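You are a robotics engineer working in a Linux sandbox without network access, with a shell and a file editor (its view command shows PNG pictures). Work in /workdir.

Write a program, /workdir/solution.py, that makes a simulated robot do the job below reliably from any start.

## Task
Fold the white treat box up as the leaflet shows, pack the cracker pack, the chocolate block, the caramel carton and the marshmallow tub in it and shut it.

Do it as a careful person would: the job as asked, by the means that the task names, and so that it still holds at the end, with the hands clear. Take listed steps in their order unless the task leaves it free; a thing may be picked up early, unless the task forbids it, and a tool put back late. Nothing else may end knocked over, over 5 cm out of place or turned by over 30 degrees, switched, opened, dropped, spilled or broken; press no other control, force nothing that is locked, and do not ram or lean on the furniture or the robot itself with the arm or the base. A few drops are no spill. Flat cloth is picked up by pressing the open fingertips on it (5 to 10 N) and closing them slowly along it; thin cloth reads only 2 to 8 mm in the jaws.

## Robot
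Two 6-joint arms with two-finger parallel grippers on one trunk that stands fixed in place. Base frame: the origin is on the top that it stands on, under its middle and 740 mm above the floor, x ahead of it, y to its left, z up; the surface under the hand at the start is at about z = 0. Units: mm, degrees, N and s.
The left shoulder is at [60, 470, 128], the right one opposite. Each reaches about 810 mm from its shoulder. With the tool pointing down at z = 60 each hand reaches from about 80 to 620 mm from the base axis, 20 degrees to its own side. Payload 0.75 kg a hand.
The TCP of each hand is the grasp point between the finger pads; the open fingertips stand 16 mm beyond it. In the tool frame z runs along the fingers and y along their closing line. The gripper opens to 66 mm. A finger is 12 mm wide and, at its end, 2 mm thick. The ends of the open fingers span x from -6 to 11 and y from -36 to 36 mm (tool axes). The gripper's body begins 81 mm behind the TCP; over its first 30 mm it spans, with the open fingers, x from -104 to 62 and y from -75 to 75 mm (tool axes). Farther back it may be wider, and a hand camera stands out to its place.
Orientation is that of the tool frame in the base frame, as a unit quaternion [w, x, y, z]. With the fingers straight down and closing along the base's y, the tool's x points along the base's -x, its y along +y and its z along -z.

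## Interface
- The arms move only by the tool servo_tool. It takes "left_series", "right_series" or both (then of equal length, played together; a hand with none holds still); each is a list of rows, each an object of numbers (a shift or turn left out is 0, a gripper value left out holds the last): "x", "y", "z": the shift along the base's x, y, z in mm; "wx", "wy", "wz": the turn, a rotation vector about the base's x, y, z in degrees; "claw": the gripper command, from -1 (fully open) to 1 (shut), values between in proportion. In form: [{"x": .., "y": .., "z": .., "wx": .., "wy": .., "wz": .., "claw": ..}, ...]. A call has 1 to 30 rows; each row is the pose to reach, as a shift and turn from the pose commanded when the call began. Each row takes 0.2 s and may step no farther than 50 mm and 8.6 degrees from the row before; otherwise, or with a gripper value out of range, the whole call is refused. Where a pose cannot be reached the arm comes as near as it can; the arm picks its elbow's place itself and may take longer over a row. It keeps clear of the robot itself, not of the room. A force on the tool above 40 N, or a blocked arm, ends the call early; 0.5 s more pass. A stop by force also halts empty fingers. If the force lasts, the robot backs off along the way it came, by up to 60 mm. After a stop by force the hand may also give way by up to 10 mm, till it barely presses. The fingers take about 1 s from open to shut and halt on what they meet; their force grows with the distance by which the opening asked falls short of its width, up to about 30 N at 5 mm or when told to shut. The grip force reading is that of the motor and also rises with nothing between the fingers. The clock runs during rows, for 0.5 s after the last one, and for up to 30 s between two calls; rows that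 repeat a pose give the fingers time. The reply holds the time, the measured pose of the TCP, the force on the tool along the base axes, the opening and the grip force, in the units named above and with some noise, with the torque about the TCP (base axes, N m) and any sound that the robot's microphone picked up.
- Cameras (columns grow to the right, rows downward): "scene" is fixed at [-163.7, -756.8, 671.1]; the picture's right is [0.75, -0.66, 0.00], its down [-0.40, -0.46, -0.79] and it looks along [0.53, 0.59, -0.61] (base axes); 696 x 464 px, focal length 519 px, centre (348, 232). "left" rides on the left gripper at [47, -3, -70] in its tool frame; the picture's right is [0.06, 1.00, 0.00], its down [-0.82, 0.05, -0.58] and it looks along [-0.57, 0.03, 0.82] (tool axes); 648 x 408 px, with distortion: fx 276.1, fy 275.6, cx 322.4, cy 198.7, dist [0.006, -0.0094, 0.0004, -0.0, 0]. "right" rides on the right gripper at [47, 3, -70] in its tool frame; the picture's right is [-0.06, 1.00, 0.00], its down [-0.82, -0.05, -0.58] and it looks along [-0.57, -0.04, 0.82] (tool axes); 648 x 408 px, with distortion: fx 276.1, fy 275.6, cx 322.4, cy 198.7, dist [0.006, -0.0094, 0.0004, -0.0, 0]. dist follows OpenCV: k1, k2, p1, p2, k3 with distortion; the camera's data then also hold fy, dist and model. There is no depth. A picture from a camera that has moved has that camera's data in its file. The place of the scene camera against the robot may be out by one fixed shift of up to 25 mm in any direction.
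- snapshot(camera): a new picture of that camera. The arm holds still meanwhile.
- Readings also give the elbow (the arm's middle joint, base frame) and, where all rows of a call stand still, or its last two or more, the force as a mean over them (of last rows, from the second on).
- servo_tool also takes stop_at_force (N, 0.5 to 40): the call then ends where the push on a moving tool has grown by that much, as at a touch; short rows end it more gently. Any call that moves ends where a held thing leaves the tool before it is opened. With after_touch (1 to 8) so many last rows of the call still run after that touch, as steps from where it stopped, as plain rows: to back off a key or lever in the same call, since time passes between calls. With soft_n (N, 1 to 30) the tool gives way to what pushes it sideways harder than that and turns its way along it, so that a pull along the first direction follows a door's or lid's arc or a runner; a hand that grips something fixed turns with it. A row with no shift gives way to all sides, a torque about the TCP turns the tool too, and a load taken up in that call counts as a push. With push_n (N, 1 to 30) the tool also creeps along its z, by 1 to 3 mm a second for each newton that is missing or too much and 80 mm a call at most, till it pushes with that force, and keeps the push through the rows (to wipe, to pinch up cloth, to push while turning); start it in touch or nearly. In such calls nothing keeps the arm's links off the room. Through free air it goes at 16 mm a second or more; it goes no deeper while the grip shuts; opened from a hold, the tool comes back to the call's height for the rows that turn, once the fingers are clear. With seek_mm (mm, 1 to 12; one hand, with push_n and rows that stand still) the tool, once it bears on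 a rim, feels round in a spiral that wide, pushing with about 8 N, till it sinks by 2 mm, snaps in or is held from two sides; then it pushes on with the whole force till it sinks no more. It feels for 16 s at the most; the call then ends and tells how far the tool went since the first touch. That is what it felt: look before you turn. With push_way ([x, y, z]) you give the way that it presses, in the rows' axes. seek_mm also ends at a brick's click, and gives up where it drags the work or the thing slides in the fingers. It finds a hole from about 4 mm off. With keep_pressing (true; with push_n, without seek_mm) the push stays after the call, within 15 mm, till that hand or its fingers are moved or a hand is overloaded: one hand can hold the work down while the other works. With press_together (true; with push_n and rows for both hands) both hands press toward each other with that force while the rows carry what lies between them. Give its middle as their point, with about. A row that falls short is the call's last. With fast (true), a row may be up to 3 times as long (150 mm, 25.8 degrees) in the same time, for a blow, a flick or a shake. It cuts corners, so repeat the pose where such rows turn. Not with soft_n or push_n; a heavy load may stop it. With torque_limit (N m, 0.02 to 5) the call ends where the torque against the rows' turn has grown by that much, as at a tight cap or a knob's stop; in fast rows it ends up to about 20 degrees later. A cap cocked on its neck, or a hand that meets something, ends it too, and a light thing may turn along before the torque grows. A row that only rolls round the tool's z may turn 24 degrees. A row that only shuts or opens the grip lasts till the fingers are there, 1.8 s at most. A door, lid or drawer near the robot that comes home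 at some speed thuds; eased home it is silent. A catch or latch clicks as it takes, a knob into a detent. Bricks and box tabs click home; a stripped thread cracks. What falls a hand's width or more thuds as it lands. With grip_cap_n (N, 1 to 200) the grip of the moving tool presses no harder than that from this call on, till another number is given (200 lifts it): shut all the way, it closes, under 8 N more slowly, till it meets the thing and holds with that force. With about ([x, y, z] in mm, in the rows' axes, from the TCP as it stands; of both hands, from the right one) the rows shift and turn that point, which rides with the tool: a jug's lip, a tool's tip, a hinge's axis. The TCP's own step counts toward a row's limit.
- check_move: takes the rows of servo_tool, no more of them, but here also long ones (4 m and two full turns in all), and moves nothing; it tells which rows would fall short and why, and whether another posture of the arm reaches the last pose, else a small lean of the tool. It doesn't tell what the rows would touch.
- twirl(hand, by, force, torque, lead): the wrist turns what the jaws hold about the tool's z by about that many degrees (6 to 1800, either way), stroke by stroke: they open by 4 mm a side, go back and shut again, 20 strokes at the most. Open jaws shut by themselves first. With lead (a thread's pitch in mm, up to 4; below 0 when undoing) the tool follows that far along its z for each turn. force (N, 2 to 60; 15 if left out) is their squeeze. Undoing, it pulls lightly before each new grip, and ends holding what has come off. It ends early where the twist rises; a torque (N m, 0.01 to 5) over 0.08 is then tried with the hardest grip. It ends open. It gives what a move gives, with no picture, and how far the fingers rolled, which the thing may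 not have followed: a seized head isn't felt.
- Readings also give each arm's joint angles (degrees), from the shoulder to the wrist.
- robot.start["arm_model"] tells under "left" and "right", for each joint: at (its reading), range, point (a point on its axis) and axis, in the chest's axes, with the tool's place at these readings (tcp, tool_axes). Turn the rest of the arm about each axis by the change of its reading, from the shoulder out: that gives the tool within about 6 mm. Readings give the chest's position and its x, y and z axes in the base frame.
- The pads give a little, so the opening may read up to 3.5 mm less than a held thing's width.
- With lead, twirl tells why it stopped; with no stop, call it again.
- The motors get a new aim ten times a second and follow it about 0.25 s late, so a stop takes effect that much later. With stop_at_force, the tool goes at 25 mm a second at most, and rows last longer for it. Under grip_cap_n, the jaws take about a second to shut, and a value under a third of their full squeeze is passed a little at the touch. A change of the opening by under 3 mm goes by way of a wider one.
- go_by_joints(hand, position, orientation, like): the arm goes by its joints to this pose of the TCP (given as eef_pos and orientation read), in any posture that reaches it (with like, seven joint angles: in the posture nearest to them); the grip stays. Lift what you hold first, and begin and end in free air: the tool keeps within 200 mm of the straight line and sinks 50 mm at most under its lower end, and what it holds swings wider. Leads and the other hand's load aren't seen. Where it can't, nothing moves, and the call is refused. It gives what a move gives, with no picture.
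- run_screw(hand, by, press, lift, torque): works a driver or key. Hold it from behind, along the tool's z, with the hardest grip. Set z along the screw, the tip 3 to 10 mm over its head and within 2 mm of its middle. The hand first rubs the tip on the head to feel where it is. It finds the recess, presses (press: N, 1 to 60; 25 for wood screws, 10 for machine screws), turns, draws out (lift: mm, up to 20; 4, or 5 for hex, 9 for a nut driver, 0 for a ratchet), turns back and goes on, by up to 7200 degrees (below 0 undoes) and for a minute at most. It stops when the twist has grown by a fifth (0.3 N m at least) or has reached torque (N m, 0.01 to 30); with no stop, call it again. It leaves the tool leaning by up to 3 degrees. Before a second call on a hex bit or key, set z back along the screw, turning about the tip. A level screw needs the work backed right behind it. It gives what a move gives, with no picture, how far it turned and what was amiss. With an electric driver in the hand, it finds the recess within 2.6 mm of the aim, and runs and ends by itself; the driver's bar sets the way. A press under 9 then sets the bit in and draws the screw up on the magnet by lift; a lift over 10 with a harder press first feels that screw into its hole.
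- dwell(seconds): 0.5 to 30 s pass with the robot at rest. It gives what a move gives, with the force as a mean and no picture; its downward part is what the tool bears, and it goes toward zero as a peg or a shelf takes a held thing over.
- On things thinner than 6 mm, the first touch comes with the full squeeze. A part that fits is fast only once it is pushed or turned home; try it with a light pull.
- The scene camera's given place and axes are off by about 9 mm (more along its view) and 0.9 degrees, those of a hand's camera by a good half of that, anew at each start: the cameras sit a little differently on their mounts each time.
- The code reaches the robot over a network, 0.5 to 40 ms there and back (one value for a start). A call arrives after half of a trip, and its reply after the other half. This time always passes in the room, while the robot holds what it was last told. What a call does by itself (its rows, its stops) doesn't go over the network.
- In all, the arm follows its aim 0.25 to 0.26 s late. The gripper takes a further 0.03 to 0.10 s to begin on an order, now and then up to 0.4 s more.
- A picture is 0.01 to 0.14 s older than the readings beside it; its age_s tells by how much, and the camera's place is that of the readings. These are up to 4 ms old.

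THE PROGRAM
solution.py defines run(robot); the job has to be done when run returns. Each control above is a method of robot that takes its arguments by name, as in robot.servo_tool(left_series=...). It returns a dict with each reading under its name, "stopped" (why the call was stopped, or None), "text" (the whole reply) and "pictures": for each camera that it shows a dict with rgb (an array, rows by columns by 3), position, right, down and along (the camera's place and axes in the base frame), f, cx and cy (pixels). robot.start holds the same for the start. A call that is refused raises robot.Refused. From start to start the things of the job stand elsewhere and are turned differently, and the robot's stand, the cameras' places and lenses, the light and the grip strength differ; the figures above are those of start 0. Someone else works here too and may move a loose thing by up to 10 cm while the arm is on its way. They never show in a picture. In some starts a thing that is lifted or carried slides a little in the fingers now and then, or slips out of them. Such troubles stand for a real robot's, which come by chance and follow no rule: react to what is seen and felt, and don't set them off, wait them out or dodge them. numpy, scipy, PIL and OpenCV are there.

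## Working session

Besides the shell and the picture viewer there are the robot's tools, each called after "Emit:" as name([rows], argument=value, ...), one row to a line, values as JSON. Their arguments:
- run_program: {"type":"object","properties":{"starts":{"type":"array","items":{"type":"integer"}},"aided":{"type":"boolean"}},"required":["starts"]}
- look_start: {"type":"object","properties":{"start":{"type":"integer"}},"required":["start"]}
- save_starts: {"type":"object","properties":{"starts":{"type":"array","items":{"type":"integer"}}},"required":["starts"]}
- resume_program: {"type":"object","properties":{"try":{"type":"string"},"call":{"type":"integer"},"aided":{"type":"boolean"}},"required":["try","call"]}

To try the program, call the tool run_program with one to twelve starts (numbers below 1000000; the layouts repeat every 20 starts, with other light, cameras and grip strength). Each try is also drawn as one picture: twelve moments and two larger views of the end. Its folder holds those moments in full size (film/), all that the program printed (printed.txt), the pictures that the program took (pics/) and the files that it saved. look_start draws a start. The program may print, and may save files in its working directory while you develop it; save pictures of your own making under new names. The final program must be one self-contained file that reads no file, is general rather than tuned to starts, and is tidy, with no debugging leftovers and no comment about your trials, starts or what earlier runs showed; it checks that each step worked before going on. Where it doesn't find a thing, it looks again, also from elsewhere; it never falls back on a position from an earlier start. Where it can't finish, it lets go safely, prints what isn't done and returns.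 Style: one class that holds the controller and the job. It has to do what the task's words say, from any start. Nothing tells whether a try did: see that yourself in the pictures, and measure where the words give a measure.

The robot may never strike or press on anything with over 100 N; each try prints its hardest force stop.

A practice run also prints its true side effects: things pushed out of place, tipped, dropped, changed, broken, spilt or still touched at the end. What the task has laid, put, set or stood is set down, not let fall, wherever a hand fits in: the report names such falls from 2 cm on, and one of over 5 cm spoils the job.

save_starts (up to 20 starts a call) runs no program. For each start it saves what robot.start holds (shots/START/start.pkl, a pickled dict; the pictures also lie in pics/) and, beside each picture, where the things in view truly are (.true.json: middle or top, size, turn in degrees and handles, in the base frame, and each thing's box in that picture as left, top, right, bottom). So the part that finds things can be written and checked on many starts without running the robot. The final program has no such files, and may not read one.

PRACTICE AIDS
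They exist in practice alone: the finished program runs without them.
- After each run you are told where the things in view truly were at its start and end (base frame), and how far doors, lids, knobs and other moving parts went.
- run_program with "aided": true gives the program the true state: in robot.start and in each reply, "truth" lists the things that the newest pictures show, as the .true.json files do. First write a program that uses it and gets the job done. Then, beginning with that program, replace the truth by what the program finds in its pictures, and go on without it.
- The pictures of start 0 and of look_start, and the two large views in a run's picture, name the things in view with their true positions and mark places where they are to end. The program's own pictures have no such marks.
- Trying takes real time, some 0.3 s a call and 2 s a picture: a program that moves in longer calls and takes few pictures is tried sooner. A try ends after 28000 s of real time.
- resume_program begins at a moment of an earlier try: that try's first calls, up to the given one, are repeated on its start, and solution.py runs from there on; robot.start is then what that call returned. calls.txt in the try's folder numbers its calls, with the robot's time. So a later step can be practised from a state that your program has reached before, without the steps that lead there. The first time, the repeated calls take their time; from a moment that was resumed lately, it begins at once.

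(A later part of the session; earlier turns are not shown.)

```bash
cd /workdir/src; ls -la; cat mk.sh; cat a_head.py b_arm.py
```

```text
total 180
drwxr-xr-x 2 agent agent  4096 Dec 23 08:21 .
drwxr-xr-x 9 agent agent  4096 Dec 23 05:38 ..
-rw-r--r-- 1 agent agent  5447 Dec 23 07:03 a_head.py
-rw-r--r-- 1 agent agent 10917 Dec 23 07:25 b_arm.py
-rw-r--r-- 1 agent agent 16639 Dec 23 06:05 c_see.py
-rw-r--r-- 1 agent agent 11869 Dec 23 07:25 d_treats.py
-rw-r--r-- 1 agent agent  6000 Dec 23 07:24 dbg.py
-rw-r--r-- 1 agent agent  3587 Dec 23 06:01 dry.py
-rw-r--r-- 1 agent agent  1811 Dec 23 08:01 dryfix.py
-rw-r--r-- 1 agent agent   597 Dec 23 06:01 e_track.py
-rw-r--r-- 1 agent agent   231 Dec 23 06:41 ed.py
-rw-r--r-- 1 agent agent 20833 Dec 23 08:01 f_fold.py
-rw-r--r-- 1 agent agent  1403 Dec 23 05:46 load.py
-rwxr-xr-x 1 agent agent    73 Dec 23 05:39 mk.sh
-rw-r--r-- 1 agent agent   876 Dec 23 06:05 replay.py
-rw-r--r-- 1 agent agent  1023 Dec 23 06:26 show.py
-rw-r--r-- 1 agent agent   223 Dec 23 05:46 st.py
-rw-r--r-- 1 agent agent 18447 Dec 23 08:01 state.py
-rw-r--r-- 1 agent agent  1178 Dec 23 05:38 t1.py
-rw-r--r-- 1 agent agent   147 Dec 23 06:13 t2.py
-rw-r--r-- 1 agent agent   716 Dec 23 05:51 t3.py
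-rw-r--r-- 1 agent agent   710 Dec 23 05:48 t3b.py
-rw-r--r-- 1 agent agent   271 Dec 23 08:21 v1.py
-rw-r--r-- 1 agent agent   291 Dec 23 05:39 x1.py
-rw-r--r-- 1 agent agent    36 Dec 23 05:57 x2.py
-rw-r--r-- 1 agent agent  2104 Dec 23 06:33 x3.py
#!/bin/bash
cd /workdir/src; cat [a-h]_*.py dbg.py "$@" > ../solution.py
"""Folds the white treat box, packs the four treats in it and shuts it.

Units are mm, degrees and N. A hand's pose is that of the point between its fingertips.
The box frame lies under the middle of the box's floor, y toward the front wall, z up.
"""
from contextlib import suppress
from itertools import product
from types import SimpleNamespace

import cv2
import numpy as np
from scipy.optimize import least_squares
from scipy.spatial.transform import Rotation


def vec(*values):
    return np.array(values, float)


def sin(angle):
    return np.sin(np.radians(angle))


def cos(angle):
    return np.cos(np.radians(angle))


def atan2(y, x):
    return np.degrees(np.arctan2(y, x))


def norm(v):
    return np.linalg.norm(v, axis=-1)


def wrap(angle, period=360):
    return (angle + period / 2) % period - period / 2


def rot(x=0., y=0., z=0.):
    """Matrix of a rotation vector."""
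    return cv2.Rodrigues(np.radians(vec(x, y, z)))[0]


def rotvec(matrix):
    return np.degrees(Rotation.from_matrix(matrix).as_rotvec())


def ray(angle):
    """Direction in the box's y-z plane: 0 is to the front, 90 is up."""
    return vec(0, cos(angle), sin(angle))


def placed(pose, points):
    """Points of a thing that stands at (x, y, yaw), in the base frame."""
    return np.asarray(points, float) @ rot(z=pose[2]).T + (pose[0], pose[1], 0)


def mirrored(half):
    return half + [(-x, y) for x, y in half[::-1]]


# The arms. Their soft joints give way by SAG and COMPLIANCE (degrees per N m) and FRICTION.
LEFT, RIGHT = HANDS = "left", "right"
SIDE, OTHER = {LEFT: -1, RIGHT: 1}, {LEFT: RIGHT, RIGHT: LEFT}
SHOULDER = {LEFT: vec(60, 470, 128), RIGHT: vec(60, -470, 128)}
UPPER_ARM, FOREARM, HAND, FINGERTIP = vec(59.55, 0, 300), 300, 199.75, 16
JOINT_LOW, JOINT_HIGH = vec(-172, -101, 14, -172, -102, -172), vec(172, 67, 175, 172, 123, 172)
SAG = vec(0, -.145, -.12, -.5, -.25, 0)
FRICTION = vec(.05, .75, .38, .14, .28, .25)
COMPLIANCE = vec(.43, .24, .22, .6, .3, 2)
OPEN = 66
UP, NO_FORCE = vec(0, 0, 1), vec(0, 0, 0)
DOWN = np.diag([-1., 1, -1])
ACROSS = {hand: rot(z=90 * SIDE[hand]) @ DOWN for hand in HANDS}
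FINGER = np.array([(-2, 32, 17), (12, 32, 17), (12, 37, 17), (-17, 32, -45), (21, 60, -45)])
GRIPPER = np.array([*product((-6, 11), (-36, 36), (0,)), *product((-15, 20), (-58, 58), (-60,)),
                    *product((-30, 30), (-75, 0, 75), (-95, -130)),
                    *product((-110, 70), (-25, 25), (-85, -140)),
                    *product((-35, 35), (-35, 35), (-215,))], float)

# The card: for each panel its parent, a point of its crease, the way out from it, its outline.
CARD = 3
PANELS = {
    "floor": (None, None, None, mirrored([(91.5, -96.6), (91.5, 96.5)])),
    "front wall": ("floor", (0, 96.5), (0, 1), mirrored([(92.5, 96.5), (92.5, 144.4)])),
    "wall top": ("front wall", (0, 144.4), (0, 1), mirrored([(88.4, 144.4), (88.4, 151.3)])),
    "inner wall": ("wall top", (0, 151.3), (0, 1), mirrored(
        [(88.4, 151.3), (85.7, 197.3), (67.5, 197.3), (65.3, 200.2), (34.7, 200.2),
         (32.5, 197.3)])),
    "back wall": ("floor", (0, -96.6), (0, -1), mirrored([(91.4, -144.4), (91.4, -96.6)])),
    "lid": ("back wall", (0, -144.4), (0, -1), mirrored([(87.6, -327), (87.6, -144.4)])),
    "flap": ("lid", (0, -327), (0, -1), mirrored([(71, -368.2), (82.9, -327)])),
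}
HANDED_PANELS = {
    "side": ("floor", (91.5, 0), (1, 0), [(91.5, -94), (139.3, -94), (139.3, 94), (91.5, 94)]),
    "front ear": ("{} side", (91.5, 93.3), (0, 1),
                  [(94.4, 94), (137.3, 94), (137.2, 133), (127.4, 153), (94.4, 153)]),
    "back ear": ("{} side", (91.5, -93.3), (0, -1),
                 [(94.4, -148.5), (127.6, -148.5), (137.3, -128.5), (137.3, -94), (94.4, -94)]),
    "wing": ("lid", (87.6, -235), (1, 0),
             [(87.6, -321.5), (127, -305.7), (127, -194), (119, -178.5), (111, -166.5),
              (102, -156.5), (94, -152), (87.6, -151)]),
}
FLANK = {"far": 1, "near": -1}
PANELS.update({
    f"{flank} {name}": (parent.format(flank), (s * at[0], at[1]), (s * out[0], out[1]),
                        [(s * x, y) for x, y in outline[::s]])
    for flank, s in FLANK.items() for name, (parent, at, out, outline) in HANDED_PANELS.items()})
SLOTS = [(s * x, 89.75) for s in (1, -1) for x in (38, 46, 54, 62)]
WALL, LID = 47.9, 182.6
FRONT, BACK = vec(0, 96.5, CARD / 2), vec(0, -96.6, CARD / 2)
PRESS, PULL, MOST_TILT = 18, 4, 43
BODY_PLACE, LID_PLACE = vec(250, -75, 0), vec(285, 75, 0)
ASIDE = {"far": vec(-20, 0, 0), "near": vec(20, 0, 0)}

# The treats: size, place in the box, colour against the white card, light (1) or dark (-1) print,
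# and the lines of print on their tops as (half length, place, height).
TREATS = {
    "marshmallow tub": SimpleNamespace(
        size=(54, 54, 36), place=(38, -36), colour=(1, .73, .86), ink=-1,
        lines=((12, 4, 5), (17, -3, 5))),
    "cracker pack": SimpleNamespace(
        size=(70, 52, 30), place=(-36, -36), colour=(.4, .56, .8), ink=1,
        lines=((17, 12.5, 7), (27, 2, 7), (24, -10.5, 1), (24, -16, 1))),
    "caramel carton": SimpleNamespace(
        size=(52, 46, 30), place=(-40, 38), colour=(.9, .6, .21), ink=-1,
        lines=((9.5, 10, 5), (20, 2, 5), (18, -9, 1), (18, -14.5, 1))),
    "chocolate block": SimpleNamespace(
        size=(74, 40, 19), place=(34, 38), colour=(.54, .38, .28), ink=1,
        lines=((11, 10.5, 6.5), (28, .5, 6.5), (26, -8, 1), (26, -12.5, 1))),
}
TUB = "marshmallow tub"


class TreatBoxJob:
    """Drives the two arms and does the job."""

    def __init__(self, robot):
        self.robot = robot
        self.reading = robot.start
        self.heard = ""
        self.offsets = {hand: np.zeros(12) for hand in HANDS}
        self.mount, self.command, self.goal, self.drift = {}, {}, {}, {}
        for hand in HANDS:
            picture = robot.start["pictures"][hand]
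            tip, axes = self.forward(hand, self.joints(hand))[:2]
            lens = np.column_stack([picture[key] for key in ("right", "down", "along")])
            self.mount[hand] = (picture["position"] - tip) @ axes, rot(*rotvec(axes.T @ lens))
            self.rebase(hand)
        self.rim, self.card_map = self.sample_card()
        self.angles = dict.fromkeys(PANELS, 0.)
        self.box = None
        self.sightings, self.blank_poses = [], []
        self.white, self.treats = dict.fromkeys(HANDS, 1), {}
        self.spots = self.held = None
        self.attempt = 0

    # ------------------------------------------------------------------ arm model

    @staticmethod
    def forward(hand, q):
        """Fingertip point, tool axes, and each joint's place and axis."""
        s = SIDE[hand]
        upper = rot(z=s * q[0]) @ rot(y=q[1])
        fore = upper @ rot(y=q[2])
        bent = fore @ rot(z=s * q[3]) @ rot(y=q[4])
        tool = bent @ rot(z=s * q[5])
        elbow = SHOULDER[hand] + upper @ UPPER_ARM
        wrist = elbow + FOREARM * fore[:, 2]
        places = np.array([SHOULDER[hand], SHOULDER[hand], elbow, wrist, wrist, wrist])
        axes = np.array([s * UP, upper[:, 1], upper[:, 1], s * fore[:, 2], bent[:, 1],
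                         s * tool[:, 2]])
        return wrist + (HAND + FINGERTIP) * tool[:, 2], tool, places, axes

    @staticmethod
    def inverse(hand, tip, tool):
        """Joint angles of a pose; NaN beyond the arm's length."""
        wrist = tip - (HAND + FINGERTIP) * tool[:, 2] - SHOULDER[hand]
        upper, crook = norm(UPPER_ARM), atan2(UPPER_ARM[0], UPPER_ARM[2])
        bend = (wrist @ wrist - upper ** 2 - FOREARM ** 2) / (2 * upper * FOREARM)
        if abs(bend) > 1:
            return np.full(6, np.nan)
        bend = np.degrees(np.arccos(bend))
        swing = atan2(wrist[1], wrist[0])
        lift = (atan2(norm(wrist[:2]), wrist[2])
                - atan2(FOREARM * sin(bend), upper + FOREARM * cos(bend)))
        m = (rot(z=swing) @ rot(y=lift + bend)).T @ tool
        s = SIDE[hand]
        return vec(s * swing, lift - crook, bend + crook, s * atan2(m[1, 2], m[0, 2]),
                   atan2(norm(m[:2, 2]), m[2, 2]), s * atan2(m[2, 1], -m[2, 0]))

    def reachable(self, hand, tip, tool, margin=0):
        q = self.inverse(hand, tip, tool)
        return bool(np.all((q > JOINT_LOW + margin) & (q < JOINT_HIGH - margin)))

    def give(self, hand, q, force=NO_FORCE):
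        """How far the joints give way under the arm's weight and a push of the fingertips."""
        tip, tool, places, axes = self.forward(hand, q)
        weight = np.zeros(6)
        for joints, mass, centre in ((2, .8, places[1:3].mean(0)), (4, .74, places[2:4].mean(0)),
                                     (5, .9, places[3] + 80 * tool[:, 2])):
            weight[:joints] -= 9.81e-3 * mass * np.cross(axes, centre - places)[:joints, 2]
        return SAG * weight + COMPLIANCE * (np.cross(axes, tip - places) @ force) / 1000

    def joints(self, hand):
        tool = Rotation.from_quat(np.roll(self.reading[hand + "_orientation"], -1)).as_matrix()
        return self.inverse(hand, self.reading[hand + "_eef_pos"] + FINGERTIP * tool[:, 2], tool)

    def pose(self, hand):
        return self.forward(hand, self.joints(hand) + self.offsets[hand][:6])[:2]

    def opening(self, hand):
        return float(self.reading[hand + "_grip_width"])

    @staticmethod
    def room(tip, tool):
        """Gap between the hand and the trunk behind it or the leaflet stand ahead of it."""
        x, y, z = (GRIPPER @ tool.T + tip).T
        trunk = np.hypot(x + .3 * z, y) - 45
        leaflet = np.maximum(430 + .7 * z - x, y - 150)
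        return min(trunk.min(), leaflet.min())

    # ------------------------------------------------------------------ motion

    def rebase(self, hand):
        """Takes up the motion from where the hand has come to rest."""
        q = self.joints(hand)
        self.command[hand] = self.forward(hand, q + self.give(hand, q))[:2]
        self.goal[hand] = (*self.pose(hand), self.opening(hand), NO_FORCE)
        self.drift[hand] = np.zeros(6)

    def approach(self, hand, *waypoints):
        """Moves through free air; the next moves make up for what the hand misses its goal by."""
        self.move(hand, *waypoints, step=20, settle=3)
        tip, tool = self.pose(hand)
        place, axes = self.command[hand]
        self.command[hand] = place + tip - self.goal[hand][0], axes @ self.goal[hand][1].T @ tool

    def interpolate(self, ways, step, turn, jaw):
        """Cuts the hands' waypoints (tip, axes, opening, force; None keeps) into equal rows."""
        paths = {hand: [self.goal[hand]] for hand in ways}
        for i in range(max(map(len, ways.values()))):
            legs, rows = {}, 1
            for hand, way in ways.items():
                old = paths[hand][-1]
                new = [o if n is None else n
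                       for o, n in zip(old, (*way[min(i, len(way) - 1)], None, None, None))]
                leg = new[0] - old[0], rotvec(new[1] @ old[1].T), new[2] - old[2], new[3] - old[3]
                rows = max(rows, norm(leg[0]) / step, norm(leg[1]) / turn, abs(leg[2]) / jaw,
                           norm(leg[3]) / 6)
                legs[hand] = old, leg
            for hand, (old, leg) in legs.items():
                paths[hand] += [(old[0] + f * leg[0], rot(*(f * leg[1])) @ old[1],
                                 old[2] + f * leg[2], old[3] + f * leg[3])
                                for f in np.linspace(0, 1, int(np.ceil(rows)) + 1)[1:]]
        return paths

    def commands(self, hand, path, settle):
        """Poses to command so that the soft arm follows a path and pushes as it says."""
        last, out = self.inverse(hand, *path[0][:2]), [self.command[hand]]
        for i, (tip, tool, _, force) in enumerate(path[1:], 2):
            q = self.inverse(hand, tip, tool)
            if not self.reachable(hand, tip, tool, -3):
                raise InterruptedError(f"the {hand} hand cannot reach {tip.round()}")
            self.drift[hand] = np.clip(self.drift[hand] + (q - last) / .15, -1, 1)
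            if settle and i == len(path):
                self.drift[hand] = np.zeros(6)
            last = q
            aim = q - self.offsets[hand][:6] + self.give(hand, q, force)
            tip, tool = self.forward(hand, aim + FRICTION * self.drift[hand])[:2]
            shift, turn = tip - out[-1][0], rotvec(tool @ out[-1][1].T)
            share = 1 / max(1, norm(shift) / 46, norm(turn) / 8)
            out.append((out[-1][0] + share * shift, rot(*(share * turn)) @ out[-1][1]))
        return out[1:]

    def row(self, hand, tip, tool, opening):
        place, axes = self.command[hand]
        shift = tip - place - FINGERTIP * (tool[:, 2] - axes[:, 2])
        values = *shift, *rotvec(tool @ axes.T), np.clip(1 - 2 * opening / OPEN, -1, 1)
        return dict(zip(("x", "y", "z", "wx", "wy", "wz", "claw"), map(float, values)))

    def move_both(self, ways, step=35, turn=6.5, jaw=14, settle=1, slippery=False, **options):
        """Moves hands through their waypoints. A stop raises InterruptedError, but for the
        card leaving the jaws in a slippery move."""
        paths = {hand: path + path[-1:] * settle
                 for hand, path in self.interpolate(ways, step, turn, jaw).items()}
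        poses = {hand: self.commands(hand, paths[hand], settle) for hand in ways}
        done, total = 0, max(map(len, poses.values()))
        while done < total:
            end = min(done + 30, total)
            series = {hand + "_series": [self.row(hand, *poses[hand][i], paths[hand][i + 1][2])
                                         for i in range(done, end)] for hand in ways}
            self.reading = self.robot.servo_tool(**series, **options)
            self.heard += str(self.reading.get("heard") or "")
            stop = self.reading["stopped"]
            for hand in ways:
                self.command[hand], self.goal[hand] = poses[hand][end - 1], paths[hand][end]
                if (any(key.startswith(hand + " hand out of reach") for key in self.reading)
                        and norm(self.pose(hand)[0] - self.goal[hand][0]) > 18):
                    stop = f"the {hand} hand falls short"
            for hand in ways if stop else ():
                self.rebase(hand)
            if stop and not (slippery and "left the tool" in stop):
                raise InterruptedError(stop)
            rows_run = [int(word) for word in (stop or "").split() if word.isdigit()]
            done = done + max(rows_run[0], 1) if rows_run else end

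    def move(self, hand, *waypoints, **options):
        self.move_both({hand: waypoints}, **options)

    def travel(self, hand, tip, tool, opening=OPEN, force=NO_FORCE, over=110):
        """Goes up to a safe height, across and round the trunk, and down to a pose."""
        here, axes = self.goal[hand][:2]
        start, end = (vec(p[0], p[1], max(p[2], over)) for p in (here, tip))
        q0, q1 = self.inverse(hand, start, axes), self.inverse(hand, end, tool)
        way = [(start, None, None, NO_FORCE)]
        stages = int(max(np.nan_to_num(abs(q1 - q0).max()) / 25, norm(end - start) / 60))
        for f in np.linspace(0, 1, stages + 2)[1:-1]:
            on_arc, turned = self.forward(hand, q0 + f * (q1 - q0))[:2]
            on_line = start + f * (end - start)
            if norm(on_line[:2]) < 160:
                on_line[0] = np.sqrt(160 ** 2 - on_line[1] ** 2)
            bearings = [atan2(*(point - SHOULDER[hand])[1::-1]) for point in (on_line, on_arc)]
            stage = on_line, rot(z=bearings[0] - bearings[1]) @ turned
            near = abs(self.inverse(hand, *stage) - q0 - f * (q1 - q0)).max() < 90
            way.append(stage if near and self.reachable(hand, *stage, 5) else (on_arc, turned))
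        self.move(hand, *way, (end, tool, opening), (tip, tool, opening, force))

    def stand_by(self, hand):
        """Takes a hand out of the other one's way and view."""
        tip = vec(250, -330 * SIDE[hand], 220)
        if norm(self.goal[hand][0] - tip) > 5:
            self.travel(hand, tip, ACROSS[hand])

    def at(self, x, y, z, tool=None, opening=None, force=None):
        """Waypoint from a pose and a force in the box frame."""
        turn = rot(z=self.box[2])
        return (placed(self.box, (x, y, z)), None if tool is None else turn @ tool, opening,
                None if force is None else turn @ vec(*force))
```

```bash
cd /workdir/src; cat c_see.py e_track.py
```

```text
    # ------------------------------------------------------------------ pictures

    def camera(self, hand, q, offsets):
        """Place and axes of a hand's camera, given the errors of the joints and of its mount."""
        tip, tool = self.forward(hand, q + offsets[:6])[:2]
        place, axes = self.mount[hand]
        return tip + tool @ (place + offsets[6:9]), tool @ axes @ rot(*offsets[9:])

    def look(self, hand):
        """Takes a picture with a hand's camera."""
        return self.view(hand, self.robot.snapshot(camera=hand)["pictures"][hand])

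    def view(self, hand, picture):
        colour = cv2.GaussianBlur(np.asarray(picture["rgb"], np.float32), (0, 0), .6)
        view = SimpleNamespace(hand=hand, q=self.joints(hand), lens=picture, colour=colour,
                               grey=colour.min(2) + 15)
        self.aim_view(view)
        return view

    def aim_view(self, view):
        """Gives a view its camera pose, and marks the pixels that the fingers leave free."""
        offsets = self.offsets[view.hand]
        view.place, view.axes = self.camera(view.hand, view.q, offsets)
        tip, tool = self.forward(view.hand, view.q + offsets[:6])[:2]
        free = np.zeros(view.grey.shape, np.uint8)
        free[1:-1, 1:-1] = 1
        for s in (1, -1):
            corners = self.project(view, (FINGER * (1, s, 1) - FINGERTIP * UP) @ tool.T + tip)
            corners[3:] += 2 * (corners[3:] - corners[[0, 2]])
            cv2.fillConvexPoly(free, cv2.convexHull(corners.astype(np.int32)), 0)
        view.free = cv2.erode(free, np.ones((9, 9), np.uint8)).astype(np.float32)

    @staticmethod
    def project(view, points, camera=None):
        place, axes = camera or (view.place, view.axes)
        lens, local = view.lens, (points - place) @ axes
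        flat = local[..., :2] / np.maximum(local[..., 2:], 5)
        r2 = np.minimum((flat ** 2).sum(-1, keepdims=True), 3)
        k1, k2 = lens.get("dist", (0, 0))[:2]
        focal = lens["f"], lens.get("fy", lens["f"])
        return flat * (1 + r2 * (k1 + r2 * k2)) * focal + (lens["cx"], lens["cy"])

    @staticmethod
    def pick(image, pixels):
        """Image values at an array of pixel positions; zero outside the image."""
        grid = np.clip(pixels, -9, 9999).astype(np.float32).reshape(len(pixels), -1, 2)
        values = cv2.remap(image, grid, None, cv2.INTER_LINEAR)
        return values.reshape(pixels.shape[:-1] + image.shape[2:])

    # ------------------------------------------------------------------ model of the card

    @staticmethod
    def sample_card():
        """Points along all edges of the flat card, and a map of its panels (2 px a mm)."""
        card_map, rows = np.full((1600, 1600), -1, np.int32), []
        for k, panel in enumerate(PANELS.values()):
            outline = np.array(panel[3])
            cv2.fillPoly(card_map, [np.rint(2 * outline + 800).astype(np.int32)], k)
            for a, b in zip(outline, np.roll(outline, -1, 0)):
                count, along = int(norm(b - a) / 7), (b - a) / norm(b - a)
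                rows += [(k, *(a + (b - a) * (i + .5) / count), *along, 0) for i in range(count)]
        rows = np.array(rows + [(0, x, y, 1, 0, 1) for x, y in SLOTS])
        point, along = (np.pad(rows[:, i:i + 2], ((0, 0), (0, 1))) for i in (1, 3))
        out = np.cross(along, UP)
        beyond = np.rint(2 * (point + 1.2 * out) + 800).astype(int)
        rim = SimpleNamespace(panel=rows[:, 0].astype(int), point=point, along=along, out=out,
                              slot=rows[:, 5] > 0, beyond=card_map[beyond[:, 1], beyond[:, 0]])
        return rim, card_map

    @staticmethod
    def panel_frames(box, angles):
        """Turn and shift that take each panel's middle plane from the flat card to the base."""
        frames = {}
        for name, (parent, crease, out, _) in PANELS.items():
            if parent is None:
                frames[name] = rot(z=box[2]), vec(box[0], box[1], CARD / 2)
            else:
                turn, shift = frames[parent]
                fold, pivot = rot(out[1] * angles[name], -out[0] * angles[name]), vec(*crease, 0)
                frames[name] = turn @ fold, shift + turn @ (pivot - fold @ pivot)
        return [np.array(part) for part in zip(*frames.values())]

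    def first_panel(self, eye, points, turns, shifts):
        """Which panel the line of sight through each point meets first; -1 for none."""
        first, nearest = np.full(len(points), -1), np.full(len(points), np.inf)
        for k, (turn, shift) in enumerate(zip(turns, shifts)):
            origin, sight = (eye - shift) @ turn, (points - eye) @ turn
            for face in (-CARD / 2, CARD / 2):
                t = (face - origin[2]) / (sight[:, 2] + 1e-9)
                x, y = np.clip(2 * (origin + t[:, None] * sight) + 800.5, 0, 1599).astype(int).T[:2]
                hit = (self.card_map[y, x] == k) & (t > 0) & (t < nearest)
                first[hit], nearest[hit] = k, t[hit]
        return first

    def card_edges(self, view, box, angles):
        """Edges that show in a view: steps from bright, level card to dimmer ground, and the
        dark lines of slots and of cut edges."""
        rim, (turns, shifts) = self.rim, self.panel_frames(box, angles)
        eye = np.einsum("kji,kj->ki", turns, view.place - shifts)
        face = np.sign(eye[:, 2])
        light = np.append(np.maximum(face * turns[:, 2, 2], 0), 0)
        sight = eye[rim.panel] - rim.point
        sight /= norm(sight)[:, None]
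        cut = rim.beyond < 0
        line = rim.slot | cut & (light[rim.panel] < .6) & ((sight * rim.out).sum(1) > .4)
        flatness = (turns[rim.panel, :, 2] * turns[rim.beyond, :, 2]).sum(1).clip(-.3, 1)
        inset = np.where(cut, 0, np.sqrt((1 - flatness) / (1 + flatness)))
        depth = np.where(line & ~rim.slot, 0, CARD / 2 * face[rim.panel])
        edges = SimpleNamespace(panel=rim.panel, line=line,
                                point=rim.point + depth[:, None] * (UP - inset[:, None] * rim.out),
                                along=rim.along * face[rim.panel, None])
        inside, outside = (
            self.first_panel(view.place, self.folded(edges, turns, shifts, d * rim.out),
                             turns, shifts) for d in (-2, 2.2))
        step = (light[rim.panel] - light[outside] > .5) & (abs(sight[:, 2]) > .25)
        shown = np.where(line, (inside == rim.panel) | (inside < 0), step & (inside == rim.panel))
        return SimpleNamespace(**{key: value[shown] for key, value in vars(edges).items()})

    @staticmethod
    def folded(edges, turns, shifts, offset=0):
        return (np.einsum("nij,nj->ni", turns[edges.panel], edges.point + offset)
                + shifts[edges.panel])

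    def edge_pixels(self, view, edges, box, angles, camera=None):
        """Where edges lie in a view: their middles, 1 mm along them, and the pixels in 1 mm."""
        frames = self.panel_frames(box, angles)
        points = self.folded(edges, *frames)
        middle = self.project(view, points, camera)
        along = self.project(view, self.folded(edges, *frames, edges.along), camera) - middle
        return middle, along, view.lens["f"] / np.maximum((points - view.place) @ view.axes[:, 2], 30)

    def edge_strength(self, view, line, middle, along, scale, blur=1.):
        """Contrast of each edge at these places, in grey levels and as a share of the light."""
        across = along[:, ::-1] * (-1, 1) / (norm(along)[:, None] + 1e-9)
        width = np.where(line, np.maximum(2.2 * scale + 1, blur), blur)[:, None] * across
        inner, centre, outer = (
            sum(self.pick(view.grey, middle + side * width + d * along) for d in (-2.5, 0, 2.5))
            for side in (-1, 0, 1))
        contrast = np.where(line, np.minimum(inner, outer) - centre, inner - outer)
        contrast *= self.pick(view.free, middle) * (outer > 0)
        return contrast, 2 * contrast / (inner + outer + 1)

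    def fit_edges(self, view, line, pixels, spread, reaches):
        """Finds the change x that lays the edges pixels(x) onto those in the picture."""
        x, found, weight = np.zeros(len(spread)), np.zeros(len(line), bool), None
        for reach in reaches:
            middle, along, scale = pixels(x)
            across = along[:, ::-1] * (-1, 1) / (norm(along)[:, None] + 1e-9)
            offsets = np.linspace(-reach, reach, 41)
            contrast, strength = self.edge_strength(
                view, line, middle + offsets[:, None, None] * across, along, scale)
            best = (contrast * (1 - .15 * (offsets[:, None] / reach) ** 2)).argmax(0)
            found = (strength.max(0) > .1) & (best > 0) & (best < 40)
            if found.sum() < 12:
                return None
            target = middle + offsets[best, None] * across

            def misfit(change):
                return np.append(((pixels(change)[0] - target) * across).sum(1)[found],
                                 change / spread)

            fit = least_squares(misfit, x, loss="cauchy", f_scale=reach / 4, max_nfev=8)
            x, weight = fit.x, fit.jac.T @ fit.jac / found.sum()
            found[found] = abs(fit.fun[:found.sum()]) < 1 + .4 * scale[found]
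        shown = self.pick(view.free, pixels(x)[0]) > .5
        return SimpleNamespace(x=x, weight=weight, found=found, shown=shown,
                               share=found.sum() / max(shown.sum(), 1))

    # ------------------------------------------------------------------ calibration

    def survey(self, hand):
        """Pictures of a hand's half of the table from high up, from other places each attempt."""
        self.stand_by(OTHER[hand])
        views, shift = [], rot(z=120 * self.attempt) @ vec(20, 0, 0)
        for x, y, yaw in ((190, 330, 80), (110, 220, 95), (170, 30, 90), (300, 60, 90),
                          (330, 280, 70), (290, 180, 45), (190, 200, 0)):
            tool = rot(z=yaw * SIDE[hand]) @ rot(y=11) @ DOWN
            self.travel(hand, vec(x, -y * SIDE[hand], 215) + shift, tool)
            views.append(self.look(hand))
        return views

    def spot_blank(self, views):
        """Rough pose of the flat card: its shape laid over a plan of the table's brightness."""
        cell, half = 5, 60
        grid = np.stack(np.meshgrid(np.arange(-300, 800, cell), np.arange(-1000, 700, cell), 0,
                                    indexing="ij"), -1)[:, :, 0]
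        total, count = np.zeros((2, *grid.shape[:2]), np.float32)
        for view in views:
            pixels = self.project(view, grid)
            weight = self.pick(view.free, pixels) * (view.place[2] / norm(grid - view.place)) ** 4
            white = np.percentile(view.grey, 97)
            total += weight * np.clip(self.pick(view.grey, pixels) / white * 8 - 5.6, -1, 1)
            count += weight
        plan = total / (count + .01)
        best = -np.inf, None
        for yaw in range(-180, 180, 3):
            square = np.stack(np.mgrid[-half:half + 1, -half:half + 1, :1], -1)[:, :, 0] * cell
            x, y = np.clip(2 * (square @ rot(z=yaw) - (0, 84, 0)) + 800, 0, 1599).astype(int).T[:2]
            shape = (self.card_map[y, x] >= 0).T.astype(np.float32)
            shape = np.pad(shape, 10)
            score = cv2.matchTemplate(plan, shape - cv2.GaussianBlur(shape, (0, 0), 6), cv2.TM_CCORR)
            i, j = np.unravel_index(score.argmax(), score.shape)
            if score[i, j] > best[0]:
                middle = grid[i + half + 10, j + half + 10] + rot(z=yaw) @ vec(0, 84, 0)
                best = score[i, j], vec(middle[0], middle[1], yaw)
        return best[1]

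    def sight_blank(self, view, doubt):
        """Pose of a view's camera against the flat card, sought within doubt degrees."""
        edges = self.card_edges(view, self.box, self.angles)
        points = self.folded(edges, *self.panel_frames(self.box, self.angles))
        _, along, scale = self.edge_pixels(view, edges, self.box, self.angles)
        span = np.arange(-doubt, doubt + .1)
        tries = [view.axes @ rot(*turn) for turn in product(span, span, span[::2])]
        middles = np.array([self.project(view, points, (view.place, axes)) for axes in tries])
        score = self.edge_strength(view, edges.line, middles, along, scale, 5)[1].clip(0, .35).sum(1)
        axes = tries[score.argmax()]

        def camera(x):
            return view.place + x[:3], axes @ rot(*x[3:])

        fit = self.fit_edges(
            view, edges.line, lambda x: self.edge_pixels(view, edges, self.box, self.angles, camera(x)),
            vec(30, 30, 30, 10, 10, 10), (12, 8, 5, 3, 2))
        if fit is None or fit.share < .7 or fit.found.sum() < 45:
            return None
        place, axes = camera(fit.x)
        turn = rot(z=self.box[2])
        return SimpleNamespace(hand=view.hand, q=view.q, place=(place - placed(self.box, NO_FORCE)) @ turn,
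                               axes=turn.T @ axes, weight=np.linalg.cholesky(fit.weight).T,
                               blank=len(self.blank_poses) - 1)

    def adjust(self, sightings):
        """Fits the errors of joints and camera mounts, and the card's poses, to all sightings."""
        spread = np.tile(np.repeat((6, 14, 2), (6, 3, 3)), 2)

        def misfit(x):
            offsets, poses, rows = dict(zip(HANDS, x[:24].reshape(2, 12))), x[24:].reshape(-1, 3), []
            for s in sightings:
                place, axes = self.camera(s.hand, s.q, offsets[s.hand])
                turn = rot(z=poses[s.blank][2])
                shift = (place - placed(poses[s.blank], s.place)) @ turn
                rows.append(s.weight @ np.append(shift, rotvec(s.axes.T @ turn.T @ axes)))
            return np.append(rows, x[:24] / spread)

        start = np.concatenate([self.offsets[hand] for hand in HANDS] + self.blank_poses)
        fit = least_squares(misfit, start, loss="soft_l1", f_scale=.3, max_nfev=40)
        self.offsets = dict(zip(HANDS, fit.x[:24].reshape(2, 12)))
        self.blank_poses = list(fit.x[24:].reshape(-1, 3))
        self.box = self.blank_poses[-1].copy()
        return norm(fit.fun[:-24].reshape(-1, 6))

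    def viewpoints(self, hand, count):
        """Poses, as unlike each other as can be, from which a hand's camera sees the card."""
        poses = []
        for yaw, pitch, roll, distance, y in product(range(-40, 171, 15), (-15, 0, 15, 30),
                                                     (-28, 0, 28), (200, 290), (-70, 20, 110)):
            tool = rot(z=yaw * SIDE[hand]) @ rot(roll, pitch) @ DOWN
            sight = tool @ vec(-.3, 0, .95)
            tip = placed(self.box, (0, y, 0)) - distance * sight - tool @ self.mount[hand][0]
            wrist = tip - HAND * tool[:, 2]
            if (sight[2] < -.7 and tip[2] > 85 and self.reachable(hand, tip, tool, 10)
                    and 130 < min(tip[0], wrist[0]) and self.room(tip, tool) > 50
                    and norm((wrist - SHOULDER[hand])[:2]) > 170):
                poses.append((yaw, tip, tool))
        traits = np.array([np.append(tool * (1, 1, 2.5), tip / 200) for _, tip, tool in poses])
        chosen = [0]
        while len(chosen) < min(count, len(poses)):
            chosen.append(norm(traits[:, None] - traits[chosen]).min(1).argmax())
        return [poses[i][1:] for i in sorted(chosen)]

    def calibrate(self, count, doubt):
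        """Calibrates both arms and cameras on the flat card, and finds the card exactly."""
        views = []
        for hand in RIGHT, LEFT:
            self.stand_by(OTHER[hand])
            for tip, tool in self.viewpoints(hand, count):
                self.travel(hand, tip, tool, over=0)
                views.append(self.look(hand))
        return self.calibrate_on(views, doubt)

    def calibrate_on(self, views, doubt):
        self.blank_poses.append(self.box)
        for span in (doubt, 2):
            seen = [s for s in (self.sight_blank(view, span) for view in views) if s]
            if not seen:
                return False
            errors = self.adjust(self.sightings + seen)[-len(seen):]
            seen = [s for s, error in zip(seen, errors) if error < 1.5]
            for view in views:
                self.aim_view(view)
        self.sightings += seen
        self.adjust(self.sightings)
        for hand in HANDS:
            self.goal[hand] = (*self.pose(hand), *self.goal[hand][2:])
            floors = [self.plan(view, self.box, 80, CARD, 20) for view in views if view.hand == hand]
            self.white[hand] *= np.median(np.vstack([c[free > .9] for _, c, free in floors]), 0)
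        return all(sum(s.hand == hand for s in seen) >= 4 for hand in HANDS)

    # ------------------------------------------------------------------ following the box

    def locate(self, hand, x, y, tool, *panels, height=75):
        """Looks down on a point of the box from three sides, and finds its pose and folds."""
        self.stand_by(OTHER[hand])
        views = []
        for offset in (60, 55, -65), (60, -55, -65), (0, 0, 0):
            self.travel(hand, *self.at(*(vec(x, y, height) + tool @ offset), tool)[:2], over=height)
            views.append(self.look(hand))
        self.fit_box(views, panels)

    def fit_box(self, views, panels):
        pass
```

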